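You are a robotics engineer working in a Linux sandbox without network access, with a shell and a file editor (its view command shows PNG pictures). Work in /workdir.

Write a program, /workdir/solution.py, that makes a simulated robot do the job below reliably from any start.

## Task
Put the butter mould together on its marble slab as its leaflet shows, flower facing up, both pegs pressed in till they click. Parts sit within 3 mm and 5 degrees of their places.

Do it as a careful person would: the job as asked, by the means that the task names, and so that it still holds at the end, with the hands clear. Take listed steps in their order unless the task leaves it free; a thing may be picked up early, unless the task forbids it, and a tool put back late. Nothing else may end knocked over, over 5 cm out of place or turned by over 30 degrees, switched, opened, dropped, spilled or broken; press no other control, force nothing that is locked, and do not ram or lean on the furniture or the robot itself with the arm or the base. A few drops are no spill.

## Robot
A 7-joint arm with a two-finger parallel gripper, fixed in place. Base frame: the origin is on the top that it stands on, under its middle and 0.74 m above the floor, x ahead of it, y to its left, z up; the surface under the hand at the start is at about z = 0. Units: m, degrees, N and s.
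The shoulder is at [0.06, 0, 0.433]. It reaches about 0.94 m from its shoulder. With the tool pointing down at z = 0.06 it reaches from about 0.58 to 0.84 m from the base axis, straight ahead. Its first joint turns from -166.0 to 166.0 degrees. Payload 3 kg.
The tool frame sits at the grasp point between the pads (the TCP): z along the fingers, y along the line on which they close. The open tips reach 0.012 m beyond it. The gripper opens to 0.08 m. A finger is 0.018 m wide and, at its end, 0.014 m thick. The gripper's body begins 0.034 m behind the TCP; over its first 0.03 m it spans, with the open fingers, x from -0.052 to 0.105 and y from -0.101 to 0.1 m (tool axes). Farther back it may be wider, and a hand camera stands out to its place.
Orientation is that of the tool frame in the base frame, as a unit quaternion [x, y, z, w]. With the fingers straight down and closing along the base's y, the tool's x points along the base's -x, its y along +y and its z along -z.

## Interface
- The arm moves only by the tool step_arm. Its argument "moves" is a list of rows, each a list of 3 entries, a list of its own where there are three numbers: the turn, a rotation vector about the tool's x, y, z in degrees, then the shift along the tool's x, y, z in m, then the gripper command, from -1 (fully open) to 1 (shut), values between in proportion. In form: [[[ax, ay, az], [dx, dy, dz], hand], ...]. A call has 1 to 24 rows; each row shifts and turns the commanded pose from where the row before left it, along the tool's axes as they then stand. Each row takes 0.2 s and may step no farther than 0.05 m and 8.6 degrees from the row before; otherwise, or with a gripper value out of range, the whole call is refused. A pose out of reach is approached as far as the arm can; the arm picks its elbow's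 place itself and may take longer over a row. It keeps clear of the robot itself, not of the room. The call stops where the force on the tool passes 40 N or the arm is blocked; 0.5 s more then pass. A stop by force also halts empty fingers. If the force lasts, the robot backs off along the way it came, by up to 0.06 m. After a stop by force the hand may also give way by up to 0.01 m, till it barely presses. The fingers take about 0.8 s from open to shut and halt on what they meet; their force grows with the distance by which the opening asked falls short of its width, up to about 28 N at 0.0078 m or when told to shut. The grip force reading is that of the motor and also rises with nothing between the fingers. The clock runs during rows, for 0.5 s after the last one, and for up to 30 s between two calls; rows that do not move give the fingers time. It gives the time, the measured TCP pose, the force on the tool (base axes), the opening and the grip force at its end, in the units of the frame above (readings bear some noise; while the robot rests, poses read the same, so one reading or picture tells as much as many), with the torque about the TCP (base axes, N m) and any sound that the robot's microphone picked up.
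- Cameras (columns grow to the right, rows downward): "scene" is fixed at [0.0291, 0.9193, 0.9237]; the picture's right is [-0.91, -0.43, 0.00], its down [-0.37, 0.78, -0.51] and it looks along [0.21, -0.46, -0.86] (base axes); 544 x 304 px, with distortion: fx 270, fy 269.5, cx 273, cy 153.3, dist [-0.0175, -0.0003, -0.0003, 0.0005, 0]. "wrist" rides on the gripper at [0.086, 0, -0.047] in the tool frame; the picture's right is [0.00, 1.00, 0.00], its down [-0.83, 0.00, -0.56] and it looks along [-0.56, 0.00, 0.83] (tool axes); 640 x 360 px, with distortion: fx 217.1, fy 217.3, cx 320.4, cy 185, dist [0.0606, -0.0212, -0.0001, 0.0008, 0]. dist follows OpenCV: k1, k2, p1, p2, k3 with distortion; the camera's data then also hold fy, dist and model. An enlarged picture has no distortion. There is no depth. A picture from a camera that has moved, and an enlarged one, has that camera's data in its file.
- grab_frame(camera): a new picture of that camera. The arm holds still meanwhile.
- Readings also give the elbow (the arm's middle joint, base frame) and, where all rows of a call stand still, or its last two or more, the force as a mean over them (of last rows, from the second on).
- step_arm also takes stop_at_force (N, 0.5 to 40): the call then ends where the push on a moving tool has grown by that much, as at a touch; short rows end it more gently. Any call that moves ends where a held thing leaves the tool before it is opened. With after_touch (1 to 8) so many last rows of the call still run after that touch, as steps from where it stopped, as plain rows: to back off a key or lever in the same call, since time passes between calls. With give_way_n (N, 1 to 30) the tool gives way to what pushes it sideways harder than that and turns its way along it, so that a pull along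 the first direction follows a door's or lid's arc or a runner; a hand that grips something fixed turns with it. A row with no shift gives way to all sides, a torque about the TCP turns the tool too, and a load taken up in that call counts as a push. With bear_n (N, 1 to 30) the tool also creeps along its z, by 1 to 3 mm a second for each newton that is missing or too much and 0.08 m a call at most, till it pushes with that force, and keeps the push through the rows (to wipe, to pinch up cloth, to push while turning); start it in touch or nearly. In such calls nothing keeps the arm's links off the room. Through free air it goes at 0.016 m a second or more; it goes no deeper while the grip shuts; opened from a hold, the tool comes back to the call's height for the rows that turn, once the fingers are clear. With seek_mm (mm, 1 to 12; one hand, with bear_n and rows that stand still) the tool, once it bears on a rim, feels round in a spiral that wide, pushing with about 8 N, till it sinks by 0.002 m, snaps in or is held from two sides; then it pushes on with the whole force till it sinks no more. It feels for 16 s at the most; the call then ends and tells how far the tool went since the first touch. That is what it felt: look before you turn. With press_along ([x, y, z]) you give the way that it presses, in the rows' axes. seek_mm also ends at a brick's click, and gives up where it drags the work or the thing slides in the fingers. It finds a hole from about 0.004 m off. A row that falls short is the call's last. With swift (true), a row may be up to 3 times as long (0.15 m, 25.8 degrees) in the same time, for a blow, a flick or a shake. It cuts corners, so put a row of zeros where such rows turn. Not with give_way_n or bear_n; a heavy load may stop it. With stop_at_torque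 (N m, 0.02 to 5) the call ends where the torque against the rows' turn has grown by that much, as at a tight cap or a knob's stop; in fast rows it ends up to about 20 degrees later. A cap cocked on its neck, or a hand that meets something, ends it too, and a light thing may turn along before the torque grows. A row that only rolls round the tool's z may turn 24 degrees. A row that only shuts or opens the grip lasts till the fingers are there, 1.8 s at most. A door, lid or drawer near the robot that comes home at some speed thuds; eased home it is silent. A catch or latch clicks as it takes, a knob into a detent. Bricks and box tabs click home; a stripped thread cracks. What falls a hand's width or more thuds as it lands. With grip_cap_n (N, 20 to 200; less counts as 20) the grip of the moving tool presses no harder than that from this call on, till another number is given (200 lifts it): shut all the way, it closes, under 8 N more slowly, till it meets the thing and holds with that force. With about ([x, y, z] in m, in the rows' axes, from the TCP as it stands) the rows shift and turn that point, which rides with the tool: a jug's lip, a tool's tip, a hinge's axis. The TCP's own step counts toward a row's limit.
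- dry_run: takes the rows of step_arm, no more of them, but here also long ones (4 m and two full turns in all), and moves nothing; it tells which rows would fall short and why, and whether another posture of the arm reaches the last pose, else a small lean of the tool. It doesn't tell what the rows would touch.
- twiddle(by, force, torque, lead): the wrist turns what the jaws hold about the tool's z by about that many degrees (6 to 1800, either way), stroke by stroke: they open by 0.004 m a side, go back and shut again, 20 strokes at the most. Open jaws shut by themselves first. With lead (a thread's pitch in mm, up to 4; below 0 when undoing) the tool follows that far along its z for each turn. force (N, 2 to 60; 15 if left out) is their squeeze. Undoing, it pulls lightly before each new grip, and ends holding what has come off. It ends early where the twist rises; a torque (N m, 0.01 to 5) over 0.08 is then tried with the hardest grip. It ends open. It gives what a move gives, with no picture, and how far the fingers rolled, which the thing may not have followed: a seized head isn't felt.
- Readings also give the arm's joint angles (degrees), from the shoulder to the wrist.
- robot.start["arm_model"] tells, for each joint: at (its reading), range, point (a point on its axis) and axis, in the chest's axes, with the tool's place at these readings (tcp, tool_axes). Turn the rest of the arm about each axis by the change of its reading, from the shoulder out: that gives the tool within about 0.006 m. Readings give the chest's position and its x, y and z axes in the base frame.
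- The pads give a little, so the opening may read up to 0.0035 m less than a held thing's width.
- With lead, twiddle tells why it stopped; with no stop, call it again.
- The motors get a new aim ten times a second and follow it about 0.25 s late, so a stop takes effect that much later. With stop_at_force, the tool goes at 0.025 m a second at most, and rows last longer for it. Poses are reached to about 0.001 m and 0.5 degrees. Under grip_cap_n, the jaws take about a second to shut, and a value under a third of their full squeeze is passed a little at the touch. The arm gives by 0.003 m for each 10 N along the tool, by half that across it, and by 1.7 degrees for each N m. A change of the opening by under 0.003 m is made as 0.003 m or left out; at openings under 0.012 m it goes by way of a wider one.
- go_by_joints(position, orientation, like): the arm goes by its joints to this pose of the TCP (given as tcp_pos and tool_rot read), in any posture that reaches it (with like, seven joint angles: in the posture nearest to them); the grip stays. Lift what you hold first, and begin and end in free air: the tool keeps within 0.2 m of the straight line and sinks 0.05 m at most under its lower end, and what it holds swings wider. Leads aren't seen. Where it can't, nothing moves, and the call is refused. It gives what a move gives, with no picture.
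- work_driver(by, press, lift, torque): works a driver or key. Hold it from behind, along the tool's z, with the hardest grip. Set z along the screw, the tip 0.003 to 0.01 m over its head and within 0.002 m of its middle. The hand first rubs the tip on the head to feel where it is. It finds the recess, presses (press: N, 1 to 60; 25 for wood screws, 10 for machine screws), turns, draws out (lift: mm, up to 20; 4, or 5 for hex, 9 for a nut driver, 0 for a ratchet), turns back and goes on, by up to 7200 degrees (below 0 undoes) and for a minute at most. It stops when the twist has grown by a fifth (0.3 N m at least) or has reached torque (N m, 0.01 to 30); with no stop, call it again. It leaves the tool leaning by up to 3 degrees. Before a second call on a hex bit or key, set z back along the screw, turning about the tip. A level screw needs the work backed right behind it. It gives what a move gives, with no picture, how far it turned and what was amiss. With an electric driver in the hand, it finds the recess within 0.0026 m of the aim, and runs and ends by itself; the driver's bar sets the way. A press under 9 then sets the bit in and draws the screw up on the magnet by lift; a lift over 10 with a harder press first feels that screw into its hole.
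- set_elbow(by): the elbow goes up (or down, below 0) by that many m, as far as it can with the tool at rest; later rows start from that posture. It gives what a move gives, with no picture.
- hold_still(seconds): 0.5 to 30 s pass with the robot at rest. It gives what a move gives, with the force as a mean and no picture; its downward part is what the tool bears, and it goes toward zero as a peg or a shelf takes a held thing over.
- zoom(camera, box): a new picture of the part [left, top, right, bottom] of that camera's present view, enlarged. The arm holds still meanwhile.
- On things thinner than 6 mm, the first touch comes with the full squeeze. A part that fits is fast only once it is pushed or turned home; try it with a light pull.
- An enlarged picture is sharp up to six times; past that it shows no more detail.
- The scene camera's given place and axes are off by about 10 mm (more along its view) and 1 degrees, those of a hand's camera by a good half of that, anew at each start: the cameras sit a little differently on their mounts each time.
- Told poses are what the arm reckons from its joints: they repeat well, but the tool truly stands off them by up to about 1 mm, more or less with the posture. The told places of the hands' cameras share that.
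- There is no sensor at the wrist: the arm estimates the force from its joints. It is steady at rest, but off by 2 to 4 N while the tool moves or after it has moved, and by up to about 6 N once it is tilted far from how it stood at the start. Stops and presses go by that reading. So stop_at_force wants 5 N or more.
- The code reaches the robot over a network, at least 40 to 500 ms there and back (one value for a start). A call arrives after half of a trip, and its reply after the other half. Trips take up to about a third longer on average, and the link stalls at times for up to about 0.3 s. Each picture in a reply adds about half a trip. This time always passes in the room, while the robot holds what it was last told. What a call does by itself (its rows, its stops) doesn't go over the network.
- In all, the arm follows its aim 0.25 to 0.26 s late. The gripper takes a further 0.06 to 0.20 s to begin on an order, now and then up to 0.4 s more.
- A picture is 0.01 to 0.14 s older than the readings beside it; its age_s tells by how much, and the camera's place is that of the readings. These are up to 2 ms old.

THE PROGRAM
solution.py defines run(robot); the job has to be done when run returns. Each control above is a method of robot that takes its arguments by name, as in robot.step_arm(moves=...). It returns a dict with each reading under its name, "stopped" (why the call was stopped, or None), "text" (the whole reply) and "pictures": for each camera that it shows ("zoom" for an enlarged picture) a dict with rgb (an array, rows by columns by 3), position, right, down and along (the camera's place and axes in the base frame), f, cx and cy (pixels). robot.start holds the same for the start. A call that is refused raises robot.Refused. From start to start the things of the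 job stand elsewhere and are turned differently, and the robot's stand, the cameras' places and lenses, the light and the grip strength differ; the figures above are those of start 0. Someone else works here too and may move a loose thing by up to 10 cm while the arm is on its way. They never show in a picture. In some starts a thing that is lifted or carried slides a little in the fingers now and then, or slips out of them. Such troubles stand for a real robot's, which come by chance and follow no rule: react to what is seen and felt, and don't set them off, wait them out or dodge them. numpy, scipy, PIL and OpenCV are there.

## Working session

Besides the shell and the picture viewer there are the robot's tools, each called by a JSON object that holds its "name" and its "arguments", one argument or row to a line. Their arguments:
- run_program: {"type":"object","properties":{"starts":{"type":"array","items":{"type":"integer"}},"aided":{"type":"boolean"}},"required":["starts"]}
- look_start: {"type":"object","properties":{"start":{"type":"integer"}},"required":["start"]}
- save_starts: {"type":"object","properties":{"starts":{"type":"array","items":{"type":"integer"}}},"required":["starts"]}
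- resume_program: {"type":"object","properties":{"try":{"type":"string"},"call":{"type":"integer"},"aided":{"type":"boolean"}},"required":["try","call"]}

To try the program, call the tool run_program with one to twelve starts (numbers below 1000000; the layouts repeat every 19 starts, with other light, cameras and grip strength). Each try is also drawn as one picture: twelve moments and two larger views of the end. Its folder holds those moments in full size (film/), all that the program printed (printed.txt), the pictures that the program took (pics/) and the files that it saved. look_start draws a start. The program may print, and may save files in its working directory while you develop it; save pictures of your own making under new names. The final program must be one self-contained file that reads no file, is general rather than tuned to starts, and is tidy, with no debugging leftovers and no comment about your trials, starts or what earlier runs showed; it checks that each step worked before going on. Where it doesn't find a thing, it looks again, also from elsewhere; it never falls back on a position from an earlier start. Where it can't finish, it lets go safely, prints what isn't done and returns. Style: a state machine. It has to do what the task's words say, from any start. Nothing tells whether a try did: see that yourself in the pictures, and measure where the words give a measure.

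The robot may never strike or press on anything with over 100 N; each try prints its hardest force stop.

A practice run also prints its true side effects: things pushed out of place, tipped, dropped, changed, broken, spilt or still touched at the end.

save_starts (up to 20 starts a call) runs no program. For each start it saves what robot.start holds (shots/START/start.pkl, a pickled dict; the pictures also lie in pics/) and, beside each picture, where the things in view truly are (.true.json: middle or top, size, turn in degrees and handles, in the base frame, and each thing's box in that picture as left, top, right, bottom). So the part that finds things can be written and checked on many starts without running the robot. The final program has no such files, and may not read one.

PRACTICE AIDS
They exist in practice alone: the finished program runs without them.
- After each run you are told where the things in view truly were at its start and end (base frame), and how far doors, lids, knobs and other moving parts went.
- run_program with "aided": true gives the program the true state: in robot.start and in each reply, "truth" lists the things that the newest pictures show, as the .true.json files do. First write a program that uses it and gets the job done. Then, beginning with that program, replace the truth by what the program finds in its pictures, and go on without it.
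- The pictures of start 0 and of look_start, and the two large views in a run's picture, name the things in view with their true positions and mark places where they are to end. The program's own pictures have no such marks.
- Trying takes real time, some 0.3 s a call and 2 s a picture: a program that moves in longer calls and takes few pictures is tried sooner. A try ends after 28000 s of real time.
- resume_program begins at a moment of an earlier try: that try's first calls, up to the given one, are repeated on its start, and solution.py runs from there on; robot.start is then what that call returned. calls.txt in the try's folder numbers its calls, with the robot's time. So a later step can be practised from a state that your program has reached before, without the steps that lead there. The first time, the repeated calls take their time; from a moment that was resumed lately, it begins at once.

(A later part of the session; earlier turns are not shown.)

```bash
cd /workdir && cat src/d_vision.py; cat dev/tail.py
```

```text
# ------------------------------------------------------------------------------------- pictures

def ramp(values, low, high):
    return np.clip((values - low) / (high - low), 0, 1)


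def sampled(image, pixels, method=cv2.INTER_LINEAR):
    """The values of an image at an array of pixel positions."""
    flat = pixels.reshape(-1, 2).astype(np.float32)
    rows = np.concatenate([flat, np.zeros((-len(flat) % 1000 or 1000, 2), np.float32)]).reshape(-1, 1000, 2)
    values = cv2.remap(image, rows, None, method, borderMode=cv2.BORDER_REPLICATE)
    return values.reshape(-1, *image.shape[2:])[:len(flat)].reshape(pixels.shape[:-1] + image.shape[2:])


def hidden(points, lens, bodies):
    """Which points are hidden from the lens by convex bodies, given as stacks of planes."""
    covered = np.zeros(len(points), bool)
    for planes in bodies:
        at_point = np.moveaxis(planes[..., :3] @ points.T, -1, 0) + planes[..., 3] + .08
        at_lens = planes[..., :3] @ lens + planes[..., 3] + .08
        crossing = at_point / np.where(at_point == at_lens, 1e-9, at_point - at_lens)
        enters = np.where(at_point > 0, np.where(at_lens < 0, crossing, 1), 0).max(-1)
        leaves = np.where(at_lens > 0, np.where(at_point < 0, crossing, 0), 1).min(-1)
        covered |= (enters < leaves).any(1)
    return covered


def octants(normals):
    """Which of eight directions the edges with these normals have in a picture."""
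    return np.round(np.degrees(np.arctan2(normals[:, 1], normals[:, 0])) / 22.5).astype(int) % 8


HUES = {'wood': (-58, 50), 'green': (-148, 28), 'blue': (122, 38)}


class Eye:
    """What is learnt about the hand's camera: where it truly sits in its told frame, and its colour cast."""

    def __init__(self):
        self.mount, self.cast = np.eye(4), np.zeros(3, np.float32)

    def calibrate(self, slab, views, others, reaches):
        """Fits the mount together with the slab's pose, and takes the marble as white; tells how well it fits."""
        fit = refine([slab], views, others, shift(*slab.centre), np.array([6, 6, .4, .05, .05, 3]), reaches=reaches, calibrate=True)
        slab.pose, self.mount = fit.motion @ slab.pose, self.mount @ fit.mount
        rim = carry(slab.pose, grid(np.linspace(-100, 100, 30), both_ways(48, 58), [24]))
        colours = np.concatenate([sampled(view.image, view.project(rim))[view.shows(view.project(rim))] for view in views])
        light = np.log(colours[colours.max(1) <= max(240, np.quantile(colours.max(1), .1))] + 6)
        self.cast = np.median(light - light[:, 1:2], 0).astype(np.float32)
        return fit.support


class View:
    """A picture of the hand's camera; some boxes that ride with the tool are in its way."""

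    def __init__(self, picture, in_the_way, eye):
        self.image = cv2.GaussianBlur(picture['rgb'].astype(np.float32), (0, 0), .7)
        self.told, self.eye = camera_pose(picture), eye
        self.tool = self.told @ inverse(CAMERA_IN_TOOL)
        self.focal = np.array([picture['f'], picture.get('fy', picture['f'])])
        self.middle = np.array([picture['cx'], picture['cy']])
        self.distortion = picture.get('dist', np.zeros(5))
        self.size = np.array(self.image.shape[1::-1])
        self.hand = Boxes(self.tool @ in_the_way.poses, in_the_way.halves + 1.5 * X)
        self.spreads, self.taken = {}, np.zeros((8, *self.size[::-1]), bool)

    @property
    def camera(self):
        return self.told @ self.eye.mount

    def project(self, points):
        """The pixel positions of points; those outside the field of view land far off the picture."""
        local = carry(inverse(self.camera), points)
        x, y = np.moveaxis(local[..., :2] / np.maximum(local[..., 2:], 1e-3), -1, 0)
        k1, k2, p1, p2, k3 = self.distortion
        r = np.minimum(x * x + y * y, 3.3)
        radial = 1 + r * (k1 + r * (k2 + r * k3))
        bent = np.stack([x * radial + 2 * p1 * x * y + p2 * (r + 2 * x * x),
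                         y * radial + 2 * p2 * x * y + p1 * (r + 2 * y * y)], -1)
        return np.where(r[..., None] < 3.3, self.focal * bent + self.middle, -1e4)

    def shows(self, pixels, border=3):
        return ((pixels >= border) & (pixels < self.size - 1 - border)).all(-1)

    def box_round(self, points, tool):
        """The part of such a picture that would show these points with the tool at another pose."""
        pixels = np.clip(self.project(carry(self.tool @ inverse(tool), points)), 0, self.size)
        half = self.size / 2 * np.clip((np.ptp(pixels, axis=0) / self.size).max() + .04, 1 / 6, 1)
        middle = np.clip((pixels.min(0) + pixels.max(0)) / 2, half, self.size - half)
        return [int(edge) for edge in (*(middle - half), *(middle + half))]

    def sharpness(self, point):
        """Pixels for each mm at a point."""
        return self.focal[0] / np.linalg.norm(point - self.camera[:3, 3])

    def colour(self, kind):
        """How well each pixel fits a kind of surface, from 0 to 1, and how far that can be trusted."""
        light = np.log(self.image + 6) - self.eye.cast
        red, blue = light[..., 0] - light[..., 1], light[..., 2] - light[..., 1]
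        chroma, hue = np.hypot(red, blue), np.degrees(np.arctan2(blue, red))
        fits = {name: ramp(chroma, .06, .13) * ramp(np.abs(wrapped(hue - middle)), width + 6, width - 6)
                for name, (middle, width) in HUES.items()}
        fits['white'] = ramp(chroma, .22, .15) * ramp(light[..., 1], 3.4, 3.8)
        glare = ramp(chroma, .14, .08) * ramp(self.image.max(2), 190, 220)
        masked = np.maximum(glare, fits['wood'] * (kind in ('white', 'blue')))
        return fits[kind], self.unblocked * (1 - .9 * masked * (1 - fits[kind]))

    def clear_of(self, boxes):
        """Which pixels show none of these boxes."""
        free = np.ones(self.image.shape[:2], np.float32)
        for pose, half in zip(boxes.poses, boxes.halves):
            pixels = self.project(carry(pose, (half + 1) * grid(*[np.linspace(-1, 1, 5)] * 3)))
            pixels = pixels[pixels[:, 0] > -1e4].astype(np.int32)
            if len(pixels):
                cv2.fillConvexPoly(free, cv2.convexHull(pixels), 0)
        return free

    @cached_property
    def unblocked(self):
        return self.clear_of(self.hand)

    @property
    def ground(self):
        """For each pixel of an enlarged picture, the point at the table's height that it shows."""
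        slopes = (np.dstack(np.meshgrid(*map(np.arange, self.size))) - self.middle) / self.focal
        rays = slopes @ self.camera[:3, :2].T + self.camera[:3, 2]
        return self.camera[:3, 3] - rays * self.camera[2, 3] / np.minimum(rays[..., 2:], -1e-3)

    def beyond(self, known):
        """The same picture, but edges that these things account for no longer count."""
        view = copy(self)
        points, normals, _ = self.outline(known, [], 1)
        marks, (columns, rows) = np.zeros(self.taken.shape, np.uint8), self.project(points).round().astype(int).T
        marks[(octants(normals) + [[-1], [0], [1]]) % 8, rows, columns] = 1
        view.taken = self.taken | np.array([cv2.dilate(layer, np.ones((5, 5))) for layer in marks], bool)
        return view

    @cached_property
    def gradients(self):
        scale = 1 / 8 / (self.image.mean(2, keepdims=True) + 25)
        return np.concatenate([cv2.Sobel(self.image, -1, *order) * scale for order in ((1, 0), (0, 1))], 2)

    def spread_edges(self, radius):
        """Maps of how near an edge is, for eight directions."""
        radius = min((1, 2, 3, 5, 8), key=lambda step: abs(step - radius))
        if radius not in self.spreads:
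            maps = []
            for x, y, _ in map(towards, np.arange(8) * 22.5):
                across, along = (np.linalg.norm(a * self.gradients[..., :3] + b * self.gradients[..., 3:], axis=2)
                                 for a, b in ((x, y), (-y, x)))
                strength = np.maximum(0, across - 2 * along - .008)
                strength = cv2.dilate(strength / (strength + .03), np.ones((radius | 1,) * 2))
                maps.append(cv2.GaussianBlur(strength, (0, 0), .6 * radius))
            self.spreads[radius] = (255 * np.array(maps)).astype(np.uint8)
        return self.spreads[radius]

    def outline(self, things, others, spacing):
        """Points on the edges of these things that the picture shows, the edges' normals in it, and whose they are."""
        lens, points, normals = self.camera[:3, 3], [], []
        for thing in things:
            shape, own_lens = thing.shape, carry(inverse(thing.pose), lens)
            facing = np.einsum('nkj,nj->nk', shape.normals, unit(own_lens - shape.points))
            index = np.flatnonzero(np.where(shape.sharp, facing.max(1) > .03, facing.prod(1) < 0))
            here = carry(thing.pose, shape.points[index])
            pixels = self.project(here)
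            step = self.project(here + shape.pitch * shape.along[index] @ thing.pose[:3, :3].T) - pixels
            keep = np.flatnonzero(self.shows(pixels, 5) & (shape.rank[index] * spacing < np.linalg.norm(step, axis=1)))
            keep = keep[~hidden(shape.points[index[keep]], own_lens, (planes[None] for planes in shape.planes))]
            blockers = sum((other.boxes for other in (*things, *others) if other is not thing), self.hand + STAND)
            keep = keep[~hidden(here[keep], lens, [blockers.planes()])]
            across, (columns, rows) = unit(step[:, ::-1] * (-1, 1)), pixels[keep].round().astype(int).T
            keep = keep[~self.taken[octants(across[keep]), rows, columns]]
            points.append(here[keep])
            normals.append(across[keep])
        return np.concatenate(points), np.concatenate(normals), np.repeat(np.arange(len(things)), list(map(len, points)))

    def nearest_edges(self, pixels, normals, reach):
        """How far along its normal each pixel is from a fitting edge, and that edge's contrast."""
        steps = np.arange(-math.ceil(reach) - 1, math.ceil(reach) + 1.1, .5)
        tangents = normals[:, ::-1] * (-1, 1)
        places = (pixels[:, None, None] + steps[:, None, None] * normals[:, None, None]
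                  + np.array([-2., 0, 2])[:, None] * tangents[:, None, None])
        profiles = sampled(self.image, places, cv2.INTER_CUBIC).mean(2)
        contrast = np.linalg.norm(profiles[:, 3:-1] - profiles[:, 1:-3], axis=2) / (profiles[:, 2:-2].mean(2) + 25)
        light = np.maximum(profiles, 0) ** 1.5
        slope = np.linalg.norm(light[:, 2:] - light[:, :-2], axis=2)
        before, at, after, steps = slope[:, :-2], slope[:, 1:-1], slope[:, 2:], steps[2:-2]
        merit = (at > before) * (at >= after) * (contrast > .012) * np.sqrt(contrast) * np.exp(-1.4 * (steps / reach) ** 2)
        best = np.arange(len(pixels)), merit.argmax(1)
        nudge = .25 * (before - after)[best] / np.minimum((before - 2 * at + after)[best], -1e-9)
        found = merit[best] > 0
        return np.where(found, steps[best[1]] + nudge, 0), found * contrast[best]


# ------------------------------------------------------------------------------ fitting of poses

def twisted(twists):
    """The poses for rows of a shift and a rotation vector."""
    poses = np.tile(np.eye(4), np.shape(twists)[:-1] + (1, 1))
    poses[..., :3, :3] = Rotation.from_rotvec(twists[..., 3:], degrees=True).as_matrix()
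    poses[..., :3, 3] = twists[..., :3]
    return poses


def twist_slopes(frame, points, slopes):
    """How a twist in a frame changes values that grow by these slopes as the points move."""
    local = slopes @ frame[:3, :3]
    return np.hstack([local, np.radians(np.cross(carry(inverse(frame), points), local))])


@dataclass
class Fit:
    """The motion that makes things fit the pictures, how well they then fit, and how unexpected the motion is."""
    motion: np.ndarray
    support: float
    evidence: float
    surprise: float
    doubt: np.ndarray
    mount: np.ndarray


MOUNT_DOUBT = np.array([8, 8, 12, 1, 1, 1.])
VIEW_DOUBT = np.array([.4, .4, .4, .06, .06, .06])
SLACK = np.array([.3, .3, .1, 1.2, .1, .2])


def refine(things, views, others, frame, doubt, motion=np.eye(4), reaches=(4, 2.5, 1.5), calibrate=False):
    """Draws the edges of things, as one body, onto the edges in the pictures.

    The unknowns are twists: one of the body in the given frame, one of the camera on its mount, a small one
    for the told place of each picture, and a small one for each thing that sits slackly in the body.
    """
    one_place = all(apart(view.told, views[0].told)[0] < 1 for view in views)
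    doubts = [doubt, MOUNT_DOUBT * calibrate, *[VIEW_DOUBT * (not one_place)] * len(views), *(SLACK * thing.slack for thing in things)]
    prior, state = (np.ravel(doubts) + 1e-3) ** -2, np.zeros((len(doubts), 6))
    start = inverse(frame) @ motion @ frame
    state[0] = *start[:3, 3], *turn_of(start)
    for reach in reaches:
        motion = frame @ twisted(state[0]) @ inverse(frame)
        moved = [Thing(thing.shape, motion @ thing.pose @ own) for thing, own in zip(things, twisted(state[-len(things):]))]
        slopes, misses, contrasts = [], [], []
        for own, view in enumerate(views, 2):
            points, normals, owners = view.outline(moved, others, 5)
            seen = carry(view.camera @ inverse(twisted(state[1] + state[own])) @ inverse(view.camera), points)
            pixels = view.project(seen)
            miss, contrast = view.nearest_edges(pixels, normals, reach)
            slope = np.stack([((view.project(seen + .01 * axis) - pixels) * normals).sum(1) for axis in (X, Y, Z)], 1) * 100
            rows = np.zeros((len(points), *state.shape))
            rows[:, 0] = twist_slopes(placed(frame, (motion @ frame)[:3, 3]), points, slope)
            rows[:, 1] = rows[:, own] = -twist_slopes(view.camera, points, slope)
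            for i, thing in enumerate(moved):
                rows[owners == i, i - len(things)] = twist_slopes(thing.pose, points[owners == i], slope[owners == i])
            slopes.append(rows.reshape(-1, state.size)), misses.append(miss), contrasts.append(contrast)
        slopes, misses, contrasts = map(np.concatenate, (slopes, misses, contrasts))
        step = np.zeros(state.size)
        for width in np.geomspace(.6 * reach, max(.5, .25 * reach), 5):
            weights = np.sqrt(ramp(contrasts, 0, .08)) / (1 + ((slopes @ step - misses) / width) ** 2) ** 2 / 1.5
            normal = slopes.T @ (slopes * weights[:, None]) + np.diag(prior)
            step = np.linalg.solve(normal, slopes.T @ (weights * misses) - prior * state.ravel())
        state += step.reshape(-1, 6)
    hits = ramp(contrasts, .012, .03) * ramp(np.abs(slopes @ step - misses), 1.2, .6)
    return Fit(frame @ twisted(state[0]) @ inverse(frame), hits.sum() / (len(hits) + 5), (hits - .45).sum(),
               prior[:6] @ state[0] ** 2, np.sqrt(np.diag(np.linalg.inv(normal))[:6]), twisted(state[1]))


def search(things, views, others, frame, doubt, count=3):
    """The most promising motions of things within twice the doubt about their pose."""
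    centre = things[0].centre
    lever = np.array([1, 1, 1, *[math.radians(things[0].shape.size.max() / 3)] * 3])
    outlines = []
    for view in views:
        points, normals, _ = view.outline(things, others, 4)
        choice = spaced(np.arange(len(points)), 360 // len(views))
        outlines.append((view, points[choice], octants(normals[choice])))
    random = np.random.default_rng(0)
    twists, spread = np.zeros((1, 6)), 2 * doubt
    for number in (1500, 100, 40):
        twists = (twists[:, None] + random.uniform(-1, 1, (number, 6)) * spread * (np.arange(number) > 0)[:, None]).reshape(-1, 6)
        grain = np.sort(spread * lever)[-3:].mean() * 1.6 / number ** (1 / 3)
        motions = frame @ twisted(twists) @ inverse(frame)
        scores = -.003 * ((twists / doubt) ** 2).sum(1)
        for view, points, directions in outlines:
            pixels = view.project(points @ motions[:, :3, :3].transpose(0, 2, 1) + motions[:, None, :3, 3])
            columns, rows = np.moveaxis(np.clip(pixels.round(), 0, view.size - 1).astype(int), -1, 0)
            near = view.spread_edges(grain * view.sharpness(centre))[directions, rows, columns] * view.shows(pixels)
            scores += near.sum(1) / 255 / max(30, sum(len(outline[1]) for outline in outlines))
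        best = []
        while len(best) < 8 and scores.max() > -1:
            best.append(twists[scores.argmax()])
            scores[np.linalg.norm((twists - best[-1]) * lever, axis=1) < max(2., 1.5 * grain)] = -1
        twists, spread = np.array(best), spread / 3.5
    return frame @ twisted(twists[:count]) @ inverse(frame)


def locate(things, views, others, frame, doubt):
    """The best fit of things whose pose is known only roughly."""
    starts = [np.eye(4), *search(things, views, others, frame, doubt)]
    fits = [refine(things, views, others, frame, doubt, start) for start in starts]
    return max(fits, key=lambda fit: fit.evidence - 1.5 * fit.surprise)


def first_mount(slab, views, others):
    """A first estimate of the camera's mount and the slab's pose, from the slab's place in each picture alone."""
    frame, doubt = shift(*slab.centre), np.array([12, 12, 7, .6, .6, 3])
    fits = [locate([slab], [view], others, frame, doubt) for view in views]
    marks = carry(slab.pose, grid((-100, 100), (-60, 60), [24]))
    seen = [carry(inverse(view.camera) @ fit.motion, marks) for view, fit in zip(views, fits)]

    def motion(state):
        return frame @ shift(*state[:2], -slab.pose[2, 3]) @ spin(state[2] * Z) @ inverse(frame)

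    def misses(state):
        return np.concatenate([state[3:] / MOUNT_DOUBT] + [
            fit.support ** 2 * (carry(view.camera @ twisted(state[3:]), own) - carry(motion(state), marks)).ravel()
            for view, fit, own in zip(views, fits, seen)])

    state = least_squares(misses, np.zeros(9), loss='soft_l1').x
    return twisted(state[3:]), motion(state) @ slab.pose


# ======================================================================= development only
import pickle, time, traceback, copy
np.set_printoptions(precision=1, suppress=True, linewidth=200)
NAMES = {'grooved marble slab': SLAB, 'long mould board': LONG_BOARD, 'short mould board': SHORT_BOARD, 'walnut yoke': YOKE,
         'carved flower print': PRINT, 'butter plunger': PLUNGER, 'boxwood peg': PEG, 'butter mould leaflet': LEAFLET,
         'mould parts board': TRAY, 'mould board rack': TRAY}
LOG = []
COST = {}
T0 = time.time()
LIMIT = 7000
STOP = None
TXT = open('log.txt', 'w')
def say(*a):
    print(*a, file=TXT, flush=True)
_print = print
def print(*a, **k):
    _print(*a, **k)
    if 'file' not in k: _print('   !!', *a, file=TXT, flush=True)
def desc(p): return '%.1f %.1f %.1f yaw %.1f tilt %.1f' % (*p[:3, 3], heading(p[:3, 0]), slant(p[:3, 2]))
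def plain(t): return None if t is None else (t.shape.name, t.pose.copy())
import io, base64
SAVED = {}
RESUME = None
SHAPES = {s.name: s for s in (*NAMES.values(), RAILS, HOLDER)}
CLASSES = {c.__name__: c for c in (Thing, Scene, Eye, Boxes, Transfer, Goal)}
def freeze(job):
    class P(pickle.Pickler):
        def persistent_id(self, o): return o.name if isinstance(o, Shape) else o.__name__ if isinstance(o, type) and o.__name__ in CLASSES else None
    f = io.BytesIO()
    P(f).dump(({k: v for k, v in vars(job).items() if k not in ('robot', 'arm', 'views', 'wide')}, {k: v for k, v in vars(job.arm).items() if k != 'robot'}))
    return zlib.compress(f.getvalue())
def thaw(data):
    class U(pickle.Unpickler):
        def persistent_load(self, n): return SHAPES.get(n) or CLASSES[n]
    return U(io.BytesIO(zlib.decompress(data))).load()
import zlib
class Spy:
    def __init__(self, robot):
        self.r, self.start, self.Refused, self.n, self.t, self.truth, self.job = robot, robot.start, robot.Refused, 0, 0, None, None
    def __getattr__(self, name):
        def call(**k):
            self.n += 1
            if time.time() - T0 > LIMIT: raise SystemError('out of real time')
            t0 = time.time()
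            try:
                r = getattr(self.r, name)(**k)
                c = COST.setdefault(name, [0, 0, 0]); c[0] += 1; c[1] += time.time() - t0; c[2] += r.get('t', self.t) - self.t
            except self.Refused as e:
                say('   #%d %s REFUSED %s' % (self.n, name, e), self.job.arm.joints.round(), np.round(k.get('like', []))); raise
            self.t = r.get('t', self.t)
            if r.get('truth'): self.truth = r['truth']
            e = dict(n=self.n, call=name, args=k, reply={a: b for a, b in r.items() if a not in ('pictures', 'text', 'arm_model')})
            for cam, p in (r.get('pictures') or {}).items():
                j, sc = self.job, self.job.scene
                e['pic'] = dict(cam=cam, data={a: b for a, b in p.items() if a != 'rgb'}, opening=j.arm.opening, mount=j.eye.mount.copy(), cast=j.eye.cast.copy(),
                                state=self.state, slab=plain(sc.slab), loose=[plain(t) for t in sc.loose], fixtures=[plain(t) for t in sc.fixtures],
                                filled=[sc.places.index(t) for t in sc.filled], held=[plain(t) for t in j.held], tool=j.arm.pose.copy(),
                                aim=j.arm.aim.copy(), part=plain(j.transfer.part) if j.transfer else None, goal=j.transfer.goal.pose.copy() if j.transfer else None)
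            LOG.append(e)
            if name == 'dry_run':
                if 'fall short' in r['text']: say('   #%d dry_run %s' % (self.n, r['text'][:300]))
            elif r.get('stopped') or r.get('heard') or 'out of reach' in r['text']:
                say('   #%d %s stopped=%s heard=%s f=%s tcp=%s w=%.1f q=%s' % (self.n, name, r.get('stopped'), r.get('heard'), r.get('force'), np.array(r['tcp_pos']) * 1e3, r['gripper_width'] * 1e3, np.round(r['joint angles'])))
            if name == 'go_by_joints' and np.abs(np.array(r['joint angles']) - k['like']).max() > 6 and abs(k['like'][1]) > 8:
                say('   #%d posture off' % self.n, np.array(k['like']), np.array(r['joint angles']))
            return r
        return call
def versus(thing):
    T = SPY.truth or []
    T = T if isinstance(T, list) else T['things']
    c = [t for t in T if NAMES.get(t['name']) is thing.shape]
    if not c: return ''
    mid = carry(thing.pose, (thing.shape.corners.max(0) + thing.shape.corners.min(0)) / 2)
    t = min(c, key=lambda t: np.linalg.norm(np.array(t['centre']) * 1e3 - mid))
    yaw = t.get('yaw', 0) + (90 if thing.shape is YOKE else 180 if thing.shape is LONG_BOARD else 0)
    per = 360 if thing.shape is LONG_BOARD else 180
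    return '[err %s %.0f truetilt %s]' % (mid - np.array(t['centre']) * 1e3, 0 if thing.shape.round else (heading(thing.pose[:3, 0]) - yaw + per / 2) % per - per / 2, t.get('tilt'))
def traced(cls, name, after=None):
    f = getattr(cls, name)
    def g(self, *a, **k):
        t0 = time.process_time()
        if cls is Job and name in STATES:
            SPY.state = name; say('%s #%d t=%.0f real=%.0f' % (name.upper(), SPY.n, SPY.t, time.time() - T0))
            if STOP and STOP(self, name): raise SystemError('stop')
            SAVED[SPY.n] = (name, freeze(self))
        r = f(self, *a, **k)
        if after: after(self, r, *a)
        if time.process_time() - t0 > 4: say('   (%s took %.0f s cpu)' % (name, time.process_time() - t0))
        return r
    g.__name__ = name
    setattr(cls, name, g)
def listing(things):
    for t in things: say('     ', t.shape.name, desc(t.pose), versus(t))
def plan_text(j, r):
    t = j.transfer
    if t and r and r.__name__ in ('approach', 'bring'):
        q = [posture(p @ t.hold, ways_off(p @ t.hold, 50))[0] for p in (t.part.pose, t.goal.pose)]
        say('   plan', t.part.shape.name, 'cost %.1f' % t.cost, 'hold', t.hold[:3, 3], 'tilt %.0f' % slant(-(t.part.pose @ t.hold)[:3, 2]), 'w', t.width, 'drop', t.goal.drop, 'seat' if t.goal.place else 'rest ' + desc(t.goal.pose), 'q', *[None if a is None else a[0].round() for a in q])
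FITS = []
_locate, _examine = locate, examine
def locate(*a, **k):
    FITS[:] = FITS[-3:] + [_locate(*a, **k)]
    return FITS[-1]
SEENS = []
def examine(thing, views, others, doubt, fitter=locate):
    SEENS[:] = SEENS[-6:] + [_examine(thing, views, others, doubt, fitter)]
    return SEENS[-1]
def checked(j, r, place, views):
    k = 3 if place.shape in (LONG_BOARD, SHORT_BOARD) else 1
    found, fit = max(SEENS[-k:], key=lambda pair: pair[1].evidence); part = j.scene.in_place(place)
    say('   check', part.shape.name, (inverse(part.pose) @ found.pose)[:3, 3].round(1), round(misfit(part.shape, found.pose, part.pose)[1], 1), round(fit.support, 2), round(fit.evidence), round(SEENS[-k - 1][1].evidence), 'ASTRAY' if r else '')
def measured(j, r):
    t = j.transfer
    j.supports = FITS[-2].support, FITS[-1].support, r
    d = inverse(t.goal.pose) @ j.held[0].pose
    say('   #%d sup %s off %s %s hold %s %s slab %s' % (SPY.n, '%.2f %.2f d%.2f' % j.supports, d[:3, 3], turn_of(d), t.hold[:3, 3], '%.1f' % slant(-t.hold[:3, 2]), desc(j.scene.slab.pose)), versus(j.held[0]), versus(j.scene.slab))
STATES = [n for n in 'survey calibrate search choose approach grip bring align insert put_down release press verify inspect wind_up make_room drag'.split() if hasattr(Job, n)]
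AFTER = dict(survey=lambda j, r: listing([j.scene.slab]),
             calibrate=lambda j, r: (listing(j.scene.things()), say('   mount', j.eye.mount[:3, 3], turn_of(j.eye.mount).round(2).tolist(), 'cast', j.eye.cast.round(2).tolist(), 'unknown', len(j.scene.unknown.poses), 'leads', *j.leads)),
             search=lambda j, r: listing(j.scene.loose), choose=plan_text, make_room=plan_text,
             approach=lambda j, r: listing([j.transfer.part]),
             grip=lambda j, r: say('   width %.1f' % j.arm.opening, 'q', j.arm.joints.round()),
             insert=lambda j, r: say('   ends', (inverse(j.transfer.goal.pose) @ j.held[0].pose)[:3, 3], 'q', j.arm.joints.round()))
for n in STATES: traced(Job, n, AFTER.get(n))
traced(Job, 'measure', measured)
traced(Job, 'astray', checked)
def run(robot):
    global SPY
    SPY = Spy(robot)
    SPY.job = Job(SPY)
    t0 = time.time()
    try:
        SPY.job.run()
    except Exception:
        say(traceback.format_exc()[-1500:]); _print(traceback.format_exc()[-200:])
    finally:
        pickle.dump(LOG, open('log.pkl', 'wb')); pickle.dump(SAVED, open('states.pkl', 'wb'))
        say('cost', {k: [round(x) for x in v] for k, v in COST.items()})
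        _print('calls', SPY.n, 'sim', SPY.t, 'real %.0f' % (time.time() - t0), 'cpu %.0f' % time.process_time(), 'setbacks', SPY.job.setbacks)
```

```bash
cd /workdir && cat src/a_base.py src/b_shapes.py
```

```text
"""Puts the butter mould together on its marble slab, in the order of its leaflet.

Lengths are in mm, angles in degrees, forces in N. A pose is a 4 x 4 matrix. A part's own frame has
its origin in the middle of its foot, x along its length and z up.
"""
import itertools
import math
import time
from contextlib import suppress
from copy import copy
from dataclasses import dataclass
from functools import cache, cached_property, partial

import cv2
import numpy as np
from scipy.optimize import least_squares
from scipy.sparse.csgraph import dijkstra
from scipy.spatial import ConvexHull
from scipy.spatial.transform import Rotation

X, Y, Z = np.eye(3)


class Trouble(Exception):
    """A step did not work out; the text says how."""


class NoWay(Trouble):
    """The arm cannot get to a pose."""


class Stuck(Trouble):
    """Something is wrong at the mould."""


class SlabLost(Trouble):
    """The pictures do not show the slab where it should be."""


class Upset(Trouble):
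    """Things near the hand may have moved."""


class Slipped(Upset):
    """The part has left the fingers."""


# ---------------------------------------------------------------------------------------- poses

def shift(x=0., y=0., z=0.):
    pose = np.eye(4)
    pose[:3, 3] = x, y, z
    return pose


def spin(vector):
    """The turn by a rotation vector in degrees."""
    pose = np.eye(4)
    pose[:3, :3] = cv2.Rodrigues(np.radians(np.asarray(vector, float)))[0]
    return pose


def inverse(pose):
    back = np.eye(4)
    back[:3, :3] = pose[:3, :3].T
    back[:3, 3] = -pose[:3, 3] @ pose[:3, :3]
    return back


def carry(pose, points):
    """Points moved by a pose, or by each of a stack of poses."""
    moved = np.asarray(points, float) @ np.swapaxes(pose[..., :3, :3], -1, -2)
    return moved + (pose[:3, 3] if pose.ndim == 2 else pose[:, None, :3, 3])


def placed(pose, position):
    """The same orientation at another position."""
    pose = pose.copy()
    pose[:3, 3] = position
    return pose


def turn_of(pose):
    return Rotation.from_matrix(pose[:3, :3]).as_rotvec(degrees=True)


def apart(a, b):
    """The distance and the angle between two poses."""
    step = inverse(a) @ b
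    return np.linalg.norm(step[:3, 3]), np.linalg.norm(turn_of(step))


def between(a, b, share):
    return placed(a @ spin(share * turn_of(inverse(a) @ b)), a[:3, 3] + share * (b[:3, 3] - a[:3, 3]))


def unit(vectors):
    vectors = np.asarray(vectors, float)
    return vectors / (np.linalg.norm(vectors, axis=-1, keepdims=True) + 1e-12)


def grid(*spans):
    return np.array(list(itertools.product(*spans)), float)


def wrapped(angle):
    return (angle + 180) % 360 - 180


def heading(vector):
    return math.degrees(math.atan2(vector[1], vector[0]))


def towards(angle):
    return np.array([math.cos(math.radians(angle)), math.sin(math.radians(angle)), 0.])


def slant(direction):
    """The angle between a direction and straight up."""
    return math.degrees(math.acos(np.clip(direction[2], -1, 1)))


def level(pose):
    """The pose flat on the table that has the same place and heading."""
    return shift(*pose[:2, 3]) @ spin(heading(pose[:3, 0]) * Z)


def swing(start, end):
    """The rotation vector of the shortest turn from one direction to another."""
    axis = np.cross(start, end)
    return unit(axis) * math.degrees(math.atan2(np.linalg.norm(axis), start @ end))


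def hand_pose(position, yaw, pitch=0.):
    """Fingers down, camera on the side opposite to the yaw; a positive pitch raises the camera."""
    return shift(*position) @ spin(yaw * Z) @ spin((180 + pitch) * Y)


# ----------------------------------------------------------------------------------- kinematics

SHOULDER = np.array([60., 0., 433.])
UPPER_ARM = np.array([82.5, 0., 316.])
FOREARM = np.array([-82.5, 0., 384.])
WRIST_TO_TCP = np.array([-88., 0., 207.])
JOINTS = (SHOULDER, 2), (0 * Z, 1), (0 * Z, 2), (UPPER_ARM, 1), (FOREARM, 2), (0 * Z, 1), (WRIST_TO_TCP, 2)
JOINT_LOW = np.array([-164., -99., -164., 30., -164., -33., -209.])
JOINT_HIGH = np.array([164., 99., 164., 174., 164., 179., 119.])

# Points of the robot that it keeps away from its own column and shoulder.
FOREARM_KNOBS = np.array([(0., 0., 0.), (0., 80., 0.), (0., 60., -110.), (0., 0., -230.)])
HAND_KNOBS = np.array([(0., 77., -65.), (0., -73., -65.), (83., 0., -55.), (0., 0., -65.)])
NECK_KNOBS = grid([0], [0], (-100, -140, -180, -215))
GLIDE_STEP = 15.


def azimuth(position):
    return heading(np.asarray(position)[:2] - SHOULDER[:2])


def turns(axis, angles):
    """A stack of rotation matrices about the y (1) or z (2) axis."""
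    c, s = np.cos(np.radians(angles)), np.sin(np.radians(angles))
    i, j = (axis + 1) % 3, (axis + 2) % 3
    stack = np.zeros(np.shape(angles) + (3, 3))
    stack[..., axis, axis] = 1
    stack[..., i, i], stack[..., i, j], stack[..., j, i], stack[..., j, j] = c, -s, s, c
    return stack


def link_frames(joints):
    """The poses of the seven links for rows of joint angles; the last three are forearm, wrist and tool."""
    frames = [np.eye(4)]
    for (offset, axis), angles in zip(JOINTS, joints.T):
        step = np.tile(shift(*offset), (len(joints), 1, 1))
        step[:, :3, :3] = turns(axis, angles)
        frames.append(frames[-1] @ step)
    return frames[1:]


def awkwardness(joints):
    """For rows of joint angles, how near the arm is to its limits and to itself: under 1 is easy."""
    _, shoulder, _, elbow, forearm, _, tool = (shift(*-SHOULDER) @ frames for frames in link_frames(joints))
    room = np.minimum(joints - JOINT_LOW, JOINT_HIGH - joints) / [20, 20, 20, 10, 20, 15, 20]
    elbow_out = np.abs((elbow[:, :3, 3] * unit(np.cross(forearm[:, :3, 3], Z))).sum(1))
    hand, neck = carry(tool, HAND_KNOBS), carry(tool, NECK_KNOBS)
    axle = shoulder[:, None, :3, 1]
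    neck -= axle * np.clip((neck * axle).sum(2, keepdims=True), -70, 70)
    gaps = np.column_stack([np.linalg.norm(carry(forearm, FOREARM_KNOBS)[..., :2], axis=2).min(1) - 120,
                            (np.linalg.norm(hand[..., :2], axis=2) - np.interp(hand[..., 2], (-210, -150), (132, 116))).min(1) * 3,
                            np.linalg.norm(neck, axis=2).min(1) - 135])
    cost = (2 * np.clip(1 - room, 0, None) ** 2).sum(1) + (1.5 * np.clip(1 - gaps / 30, 0, None) ** 2).sum(1)
    cost += (elbow_out / 130) ** 2 + (joints[:, 2] / 55) ** 2 + (joints[:, 4] / 125) ** 2
    return np.where((room.min(1) > .15) & (gaps.min(1) > 0) & (elbow_out < 220) & (elbow[:, 2, 3] > 0), cost, np.inf)


def postures(pose):
    """Sets of joint angles that reach a tool pose and how awkward they are, the easiest first."""
    q7, flipped = grid(np.arange(JOINT_LOW[6] + 3, JOINT_HIGH[6] - 2, 2.), (0, 1)).T
    wrist = pose[:3, :3] @ turns(2, -q7)
    span = pose[:3, 3] - wrist @ WRIST_TO_TCP - SHOULDER
    a, b = np.linalg.norm(UPPER_ARM), np.linalg.norm(FOREARM)
    bend = ((span ** 2).sum(1) - a * a - b * b) / (2 * a * b)
    q4 = np.degrees(np.arccos(np.clip(bend, -1, 1)) + math.acos(UPPER_ARM @ FOREARM / (a * b)))
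    from_forearm = turns(1, -q4) @ UPPER_ARM + FOREARM
    from_wrist = np.einsum('nji,nj->ni', wrist, span)
    sine = -from_wrist[:, 1] / from_forearm[:, 0]
    q5 = np.degrees(np.arcsin(np.clip(sine, -1, 1)))
    q5 = np.where(flipped, wrapped(180 - q5), q5)
    q6 = wrapped(np.degrees(np.arctan2(from_forearm[:, 0] * np.cos(np.radians(q5)), from_forearm[:, 2])
                            - np.arctan2(from_wrist[:, 0], from_wrist[:, 2])))
    upper = wrist @ turns(1, -q6) @ turns(2, -q5) @ turns(1, -q4)
    side = np.sign(upper[:, 0, 2] * span[:, 0] + upper[:, 1, 2] * span[:, 1])
    q1 = np.degrees(np.arctan2(side * upper[:, 1, 2], side * upper[:, 0, 2]))
    q2 = side * np.degrees(np.arccos(np.clip(upper[:, 2, 2], -1, 1)))
    q3 = np.degrees(np.arctan2(side * upper[:, 2, 1], -side * upper[:, 2, 0]))
    joints = np.stack([q1, q2, q3, q4, q5, q6, q7], 1)[(np.abs(bend) < 1) & (np.abs(sine) < 1)]
    costs = awkwardness(joints)
    order = costs.argsort()[:np.isfinite(costs).sum()]
    return joints[order], costs[order]


def glide(joints, way):
    """From rows of joint angles, the postures that follow as the tool is shifted straight by a vector.

    The robot turns its joints as little as it can. With each posture comes its awkwardness, which here
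    includes joints that have to race, as that makes the tool stray from its line.
    """
    count = max(1, round(np.linalg.norm(way) / GLIDE_STEP))
    step = np.append(way, [0, 0, 0]) / 1e3 / count

    def rates(joints):
        frames = link_frames(joints)
        axes = np.stack([frame[:, :3, axis] for frame, (_, axis) in zip(frames, JOINTS)], 1)
        levers = np.stack([(frames[-1] - frame)[:, :3, 3] for frame in frames], 1) / 1e3
        return np.degrees(np.linalg.pinv(np.concatenate([np.cross(axes, levers), axes], 2).transpose(0, 2, 1)) @ step)

    path = [joints]
    for _ in range(count):
        path.append(path[-1] + rates(path[-1] + rates(path[-1]) / 2))
    pace = np.linalg.norm(np.diff(path, axis=0), axis=2) / max(np.linalg.norm(way) / count, 1)
    costs = awkwardness(np.concatenate(path[1:])).reshape(pace.shape) + np.where(pace < 2.5, (pace / .75) ** 2, np.inf)
    return np.array(path[1:]), costs


def posture(pose, ways=()):
    """The easiest joint angles for a tool pose, those at the ends of some straight ways from it, and their cost."""
    joints, costs = postures(pose)
    if not len(joints):
        return None, np.inf
    choice = np.unique(np.geomspace(1, len(joints), 14).astype(int)) - 1
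    glides = [glide(joints[choice], way) for way in ways]
    costs = np.max([costs[choice], *(on_the_way.max(0) for _, on_the_way in glides)], 0)
    return np.array([joints[choice], *(path[-1] for path, _ in glides)])[:, costs.argmin()], costs.min()


# ---------------------------------------------------------------------------------------- boxes

@dataclass
class Boxes:
    """Boxes in space, each with a pose and three half sizes."""
    poses: np.ndarray
    halves: np.ndarray

    @staticmethod
    def around(corner_sets):
        low = np.array([corners.min(0) for corners in corner_sets])
        high = np.array([corners.max(0) for corners in corner_sets])
        return Boxes(np.array([shift(*middle) for middle in (low + high) / 2]), (high - low) / 2)

    def __add__(self, other):
        return Boxes(np.concatenate([self.poses, other.poses]), np.concatenate([self.halves, other.halves]))

    def moved(self, pose):
        return Boxes(pose @ self.poses, self.halves)

    def planes(self):
        normals = np.concatenate([self.poses[:, :3, :3], -self.poses[:, :3, :3]], 2).transpose(0, 2, 1)
        depths = np.einsum('nkj,nj->nk', normals, self.poses[:, :3, 3]) + np.tile(self.halves, 2)
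        return np.concatenate([normals, -depths[..., None]], 2)

    def clearance(self, carriers, others, limit=30.):
        """For each pose that carries these boxes, the gap to the other boxes, told up to a limit."""
        poses = carriers[:, None] @ self.poses
        extent = (np.abs(poses[..., :3, :3]) * self.halves[:, None]).sum(-1)
        other_extent = (np.abs(others.poses[:, :3, :3]) * others.halves[:, None]).sum(-1)
        near = np.ones(poses.shape[:2] + (len(others.poses),), bool)
        for axis in range(3):
            near &= (np.abs(poses[..., axis, 3, None] - others.poses[:, axis, 3])
                     < extent[..., axis, None] + other_extent[:, axis] + limit)
        carrier, own, other = np.nonzero(near)
        a, b = poses[carrier, own], others.poses[other]
        turn = a[:, :3, :3].transpose(0, 2, 1) @ b[:, :3, :3]
        offset = np.einsum('nji,nj->ni', a[:, :3, :3], b[:, :3, 3] - a[:, :3, 3])
        edges = turn.transpose(0, 2, 1)
        axes = np.concatenate([np.broadcast_to(np.eye(3), edges.shape), edges]
                              + [unit(np.cross(axis, edges) + 1e-6) for axis in (X, Y, Z)], 1)
        gap = (np.abs(axes @ offset[..., None]) - np.abs(axes) @ self.halves[own, :, None]
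               - np.abs(axes @ turn) @ others.halves[other, :, None])
        least = np.full(len(carriers), limit)
        np.minimum.at(least, carrier, gap[..., 0].max(1, initial=-np.inf))
        return least


def block(x, y, z, chamfer=0.):
    """The corners of a box with a chamfered top; x and y are half widths or spans."""
    x, y = (sorted(span) if np.ndim(span) else (-span, span) for span in (x, y))
    levels = (0, z[0]), (0, z[1] - chamfer), (chamfer, z[1])
    return np.array([(a, b, height) for inset, height in levels
                     for a in (x[0] + inset, x[1] - inset) for b in (y[0] + inset, y[1] - inset)], float)


def pillar(radius, z):
    """Boxes that together make an upright eight-sided prism."""
    plank = Boxes.around([block(radius, radius * math.tan(math.pi / 8), z)])
    return sum((plank.moved(spin(angle * Z)) for angle in (45, 90, 135)), plank)


def lathe(*profile, x=0., y=0.):
    """The corners of a round, convex body with this profile of (radius, height)."""
    return np.array([radius * towards(angle) + (x, y, height)
                     for radius, height in profile for angle in range(9, 360, 18)])


def mirrored(*bodies, axis=X):
    return [corners * (1 - flip * axis) for corners in bodies for flip in (0, 2)]


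# --------------------------------------------------------------------------------------- shapes

def spaced(points, count):
    """An even choice of at most so many points."""
    return points[np.random.default_rng(0).permutation(len(points))[:count]]


class Shape:
    """A kind of thing: convex bodies, the lines drawn on them, and how it may be taken and put.

    Gates are the heights over its place at which a part is about to pass something closely; drops are
    the heights at which it may be let go.
    """

    def __init__(self, name, colour, bodies, drawing=(), symmetry=2, reversible=False, pinches=(), gates=(), drops=(0.,)):
        self.name, self.colour, self.pinches, self.gates, self.drops = name, colour, pinches, gates, drops
        self.round = symmetry > 2
        self.corners = np.concatenate(bodies)
        ends = [np.eye(4), shift(z=self.corners[:, 2].max()) @ spin(180 * X)][:1 + reversible]
        self.symmetries = np.array([spin(360 / symmetry * i * Z) @ end for end in ends for i in range(symmetry)])
        self.boxes = Boxes.around(bodies)
        hulls = [ConvexHull(corners) for corners in bodies]
        self.planes = [np.unique(hull.equations.round(6), axis=0) for hull in hulls]
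        self.size = np.ptp(self.corners, axis=0)
        self.volume = sum(hull.volume for hull in hulls)
        self.sample_volume()
        self.sample_edges(hulls, drawing)

    def depth(self, points):
        """How far points are outside the shape; inside it is below 0."""
        return np.min([(points @ planes[:, :3].T + planes[:, 3]).max(-1) for planes in self.planes], 0)

    def sample_volume(self):
        rind = max(4., self.size.max() / 25)
        low, high = self.corners.min(0) - 2.5 * rind, self.corners.max(0) + 2.5 * rind
        points = np.random.default_rng(0).uniform(low, high, (12000, 3))
        depth = self.depth(points)
        self.centre = (self.symmetries @ np.append(points[depth < 0].mean(0), 1)).mean(0)[:3]
        self.core = points[depth < -1][:100]
        self.rind = points[(depth > rind) & (depth < 2.5 * rind)]
        self.skin = points[np.abs(depth + .7) < .7][:150]
        self.outwards = unit(np.transpose([self.depth(self.skin + .1 * axis) - self.depth(self.skin) for axis in (X, Y, Z)]))

    def sample_edges(self, hulls, drawing):
        """Points along all edges. A sharp edge shows as a line, any other only as a silhouette."""
        lines = [(loop[i - 1], loop[i], Z, Z, (True, False, 0)) for loop in drawing for i in range(len(loop))]
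        for hull in hulls:
            turned = len(hull.points) > 24
            for face, neighbours in enumerate(hull.neighbors):
                for other in neighbours[neighbours > face]:
                    normals = hull.equations[[face, other], :3]
                    fold = normals[0] @ normals[1]
                    if fold < .9999:
                        ends = hull.points[np.intersect1d(hull.simplices[face], hull.simplices[other])]
                        lines.append((*ends, *normals, (fold < .4 or not turned, True, turned)))
        start, end, first, second, kind = np.array(lines, float).transpose(1, 0, 2)
        self.pitch = max(.8, self.size.max() / 200)
        counts = np.maximum(1, np.linalg.norm(end - start, axis=1) / self.pitch).astype(int)
        line = np.repeat(np.arange(len(lines)), counts)
        share = np.concatenate([(np.arange(count) + .5) / count for count in counts])
        points = start[line] + share[:, None] * (end - start)[line]
        along, first, second = unit(end - start)[line], first[line], second[line]
        sharp, folded, turned = kind[line].T > 0
        buried = sum(self.depth(points + .15 * (a * first + b * np.cross(along, first))) < 0
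                     for a, b, _ in map(towards, np.arange(22.5, 360, 45)))
        keep = (buried < 8) & ~(sharp & folded & (np.abs(buried - 4) <= turned))
        self.points, self.along, self.sharp = points[keep], along[keep], sharp[keep]
        self.normals = np.stack([first, second], 1)[keep]
        self.rank = np.arange(keep.sum()) * .618034 % 1

    @cache
    def stances(self, tipping=0.):
        """The poses in which it rests on a level top at the origin and may be tipped so far, the upright one first."""
        planes = np.unique(ConvexHull(self.corners).equations.round(5), axis=0)
        ups, poses = [], []
        for plane in planes[planes[:, 2].argsort()]:
            up = -plane[:3]
            pose = spin(swing(up, Z) if up[2] > -.999 else 180 * X)
            pose[:3, 3] = -(pose[:3, :3] @ self.centre) * (1, 1, 0) - plane[3] * Z
            spread = max(.4, carry(pose, self.centre)[2] * math.radians(tipping))
            under = carry(inverse(pose), [spread * towards(angle) for angle in range(0, 360, 90)])
            alike = [abs(up[2] - other[2]) < .02 if self.round else (self.symmetries[:, :3, :3] @ up @ other).max() > .98
                     for other in ups]
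            if (under @ planes[:, :3].T + planes[:, 3]).max() < .02 and not any(alike):
                ups.append(up)
                poses.append(pose)
        return poses


@dataclass
class Pinch:
    """A way of taking a part: the line on which the jaws close, the width there, the places for the TCP."""
    axis: np.ndarray
    width: float
    places: np.ndarray


def disc(radius, x, y, z):
    return lathe((radius, z), x=x, y=y)


def all_round(width, heights):
    return [Pinch(towards(angle), width, carry(spin(angle * Z), grid([0], both_ways(0, 4.5, 8), heights)))
            for angle in range(0, 180, 30)]


def both_ways(*values):
    return sorted({sign * value for value in values for sign in (1, -1)})


SLAB = Shape(
    'slab', 'white',
    [block(110, 65, (0, 16)), block(54.4, 27.5, (16, 20)), *mirrored(block(110, (40.3, 65), (16, 24), 1), axis=Y),
     *mirrored(block((100.4, 110), 40.3, (16, 24), 1), block((54.4, 100.4), 27.5, (16, 24), 1))],
    mirrored(disc(4.4, 82, 0, 24)))
PRINT = Shape(
    'flower print', 'wood', [block(54, 27, (0, 14))],
    [disc(4.2, 0, 0, 14), *(disc(3.85, *11.1 * towards(angle)[:2], 14) for angle in range(0, 360, 45)),
     *(disc(3.6, x, y, 14) for x in both_ways(24.4, 32.9, 41.4) for y in (-5.75, 5.75)),
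     grid((-49.7, 49.7), (-22.7, 22.7), [14])[[0, 1, 3, 2]]],
    pinches=[Pinch(Y, 54, grid(both_ways(0, 15, 30, 40, 46), [0], (-3, 7, 14, 17.5, 19.5))),
             Pinch(Z, 14, grid(both_ways(0, 20, 42), both_ways(0, 15), [7]))],
    gates=(12,), drops=(0, 2))
LONG_BOARD = Shape(
    'long board', 'wood',
    [block(54.6, 6, (0, 78), 1),
     *mirrored(block((54.6, 65.4), (-2, 6), (0, 78)), block((65.4, 100), 6, (0, 68)),
               block((65.4, 72.6), 6, (68, 78), 1), block((91.4, 100), 6, (68, 78), 1))],
    symmetry=1,
    pinches=[Pinch(Y, 12, np.concatenate([grid(both_ways(0, 15, 30, 42), [0], (12, 66)),
                                          grid(both_ways(86), [0], (12, 39, 58))])),
             Pinch(Z, 78, grid(both_ways(0, 20, 40), both_ways(0, 8, 11), [39]))],
    gates=(25, 12))
SHORT_BOARD = Shape(
    'short board', 'wood', [block(31.5, 5, (0, 70), 1.2)], reversible=True,
    pinches=[Pinch(Y, 10, grid(both_ways(0, 10, 20), [0], (12, 35, 58, 64))),
             Pinch(X, 63, grid([0], both_ways(0, 9, 12), (12, 35, 58))),
             Pinch(Z, 70, grid(both_ways(0, 20), both_ways(0, 9, 12), [35]))],
    gates=(76,))
YOKE = Shape(
    'yoke', 'wood', [block(53.75, 9, (12, 28)), *mirrored(block((40.2, 53.75), 9, (0, 12)))],
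    [disc(4.5, 0, 0, 28)],
    pinches=[Pinch(Y, 18, grid(both_ways(0, 15, 30, 44), [0], (14, 22, 28, 31, 33))),
             Pinch(Z, 16, grid(both_ways(0, 24), both_ways(0, 5, 8), [20]))],
    gates=(28,), drops=(0, 3.5, 5.5))
PEG = Shape(
    'peg', 'wood',
    [lathe((2.5, 0), (4, 1.5), (4, 84)), lathe((9, 84), (9, 96)), lathe((9, 96), (10.5, 99), (10.5, 102.5), (8.5, 105))],
    symmetry=12, pinches=all_round(18, [87]), gates=(90,), drops=(11, 14, 17))
PLUNGER = Shape(
    'plunger', 'wood',
    [block(54, 27, (0, 14)), lathe((12, 14), (9, 27)), lathe((9, 27), (9, 56)),
     lathe((9, 56), (13, 65), (13, 89), (10, 92))],
    pinches=all_round(26, (76, 80)), gates=(68,))
TRAY = Shape('tray', 'blue', [block(115, 95, (0, 8), 1)])
RAILS = Shape('rails', 'blue', mirrored(block(100, (7, 11), (0, 10)), axis=Y))
HOLDER = Shape('peg holder', 'blue', [lathe((8.5, 0), (8.5, 25))])
LEAFLET = Shape('leaflet', 'white', [np.concatenate([grid((-210, 210), (-96, 96), [0]), grid((-210, 210), [55], [264])])], symmetry=1)
LEAFLET.boxes = (Boxes.around([block(212, 4, (0, 305))]).moved(shift(y=-96) @ spin(-29.8 * X))
                 + Boxes.around([block(210, (0, 96), (0, 160))]))

# The steps of the leaflet: the parts of each step and their places on the slab.
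STEPS = [
    (PRINT, [shift(0, 0, 20)]),
    (LONG_BOARD, [half @ shift(0, 33.9, 16) for half in SLAB.symmetries]),
    (SHORT_BOARD, [half @ shift(60, 0, 24) @ spin(90 * Z) for half in SLAB.symmetries]),
    (YOKE, [half @ shift(82, 0, 72) @ spin(90 * Z) for half in SLAB.symmetries]),
    (PEG, [half @ shift(82, 0, 16) for half in SLAB.symmetries]),
    (PLUNGER, [shift(0, 0, 34)]),
]


@dataclass(eq=False)
class Thing:
    shape: Shape
    pose: np.ndarray
    support: float = 0.
    slack: bool = False

    @property
    def centre(self):
        return carry(self.pose, self.shape.centre)

    @property
    def boxes(self):
        return self.shape.boxes.moved(self.pose)

    @property
    def surroundings(self):
        return carry(self.pose, 1.2 * self.shape.corners - .2 * self.shape.centre)
```

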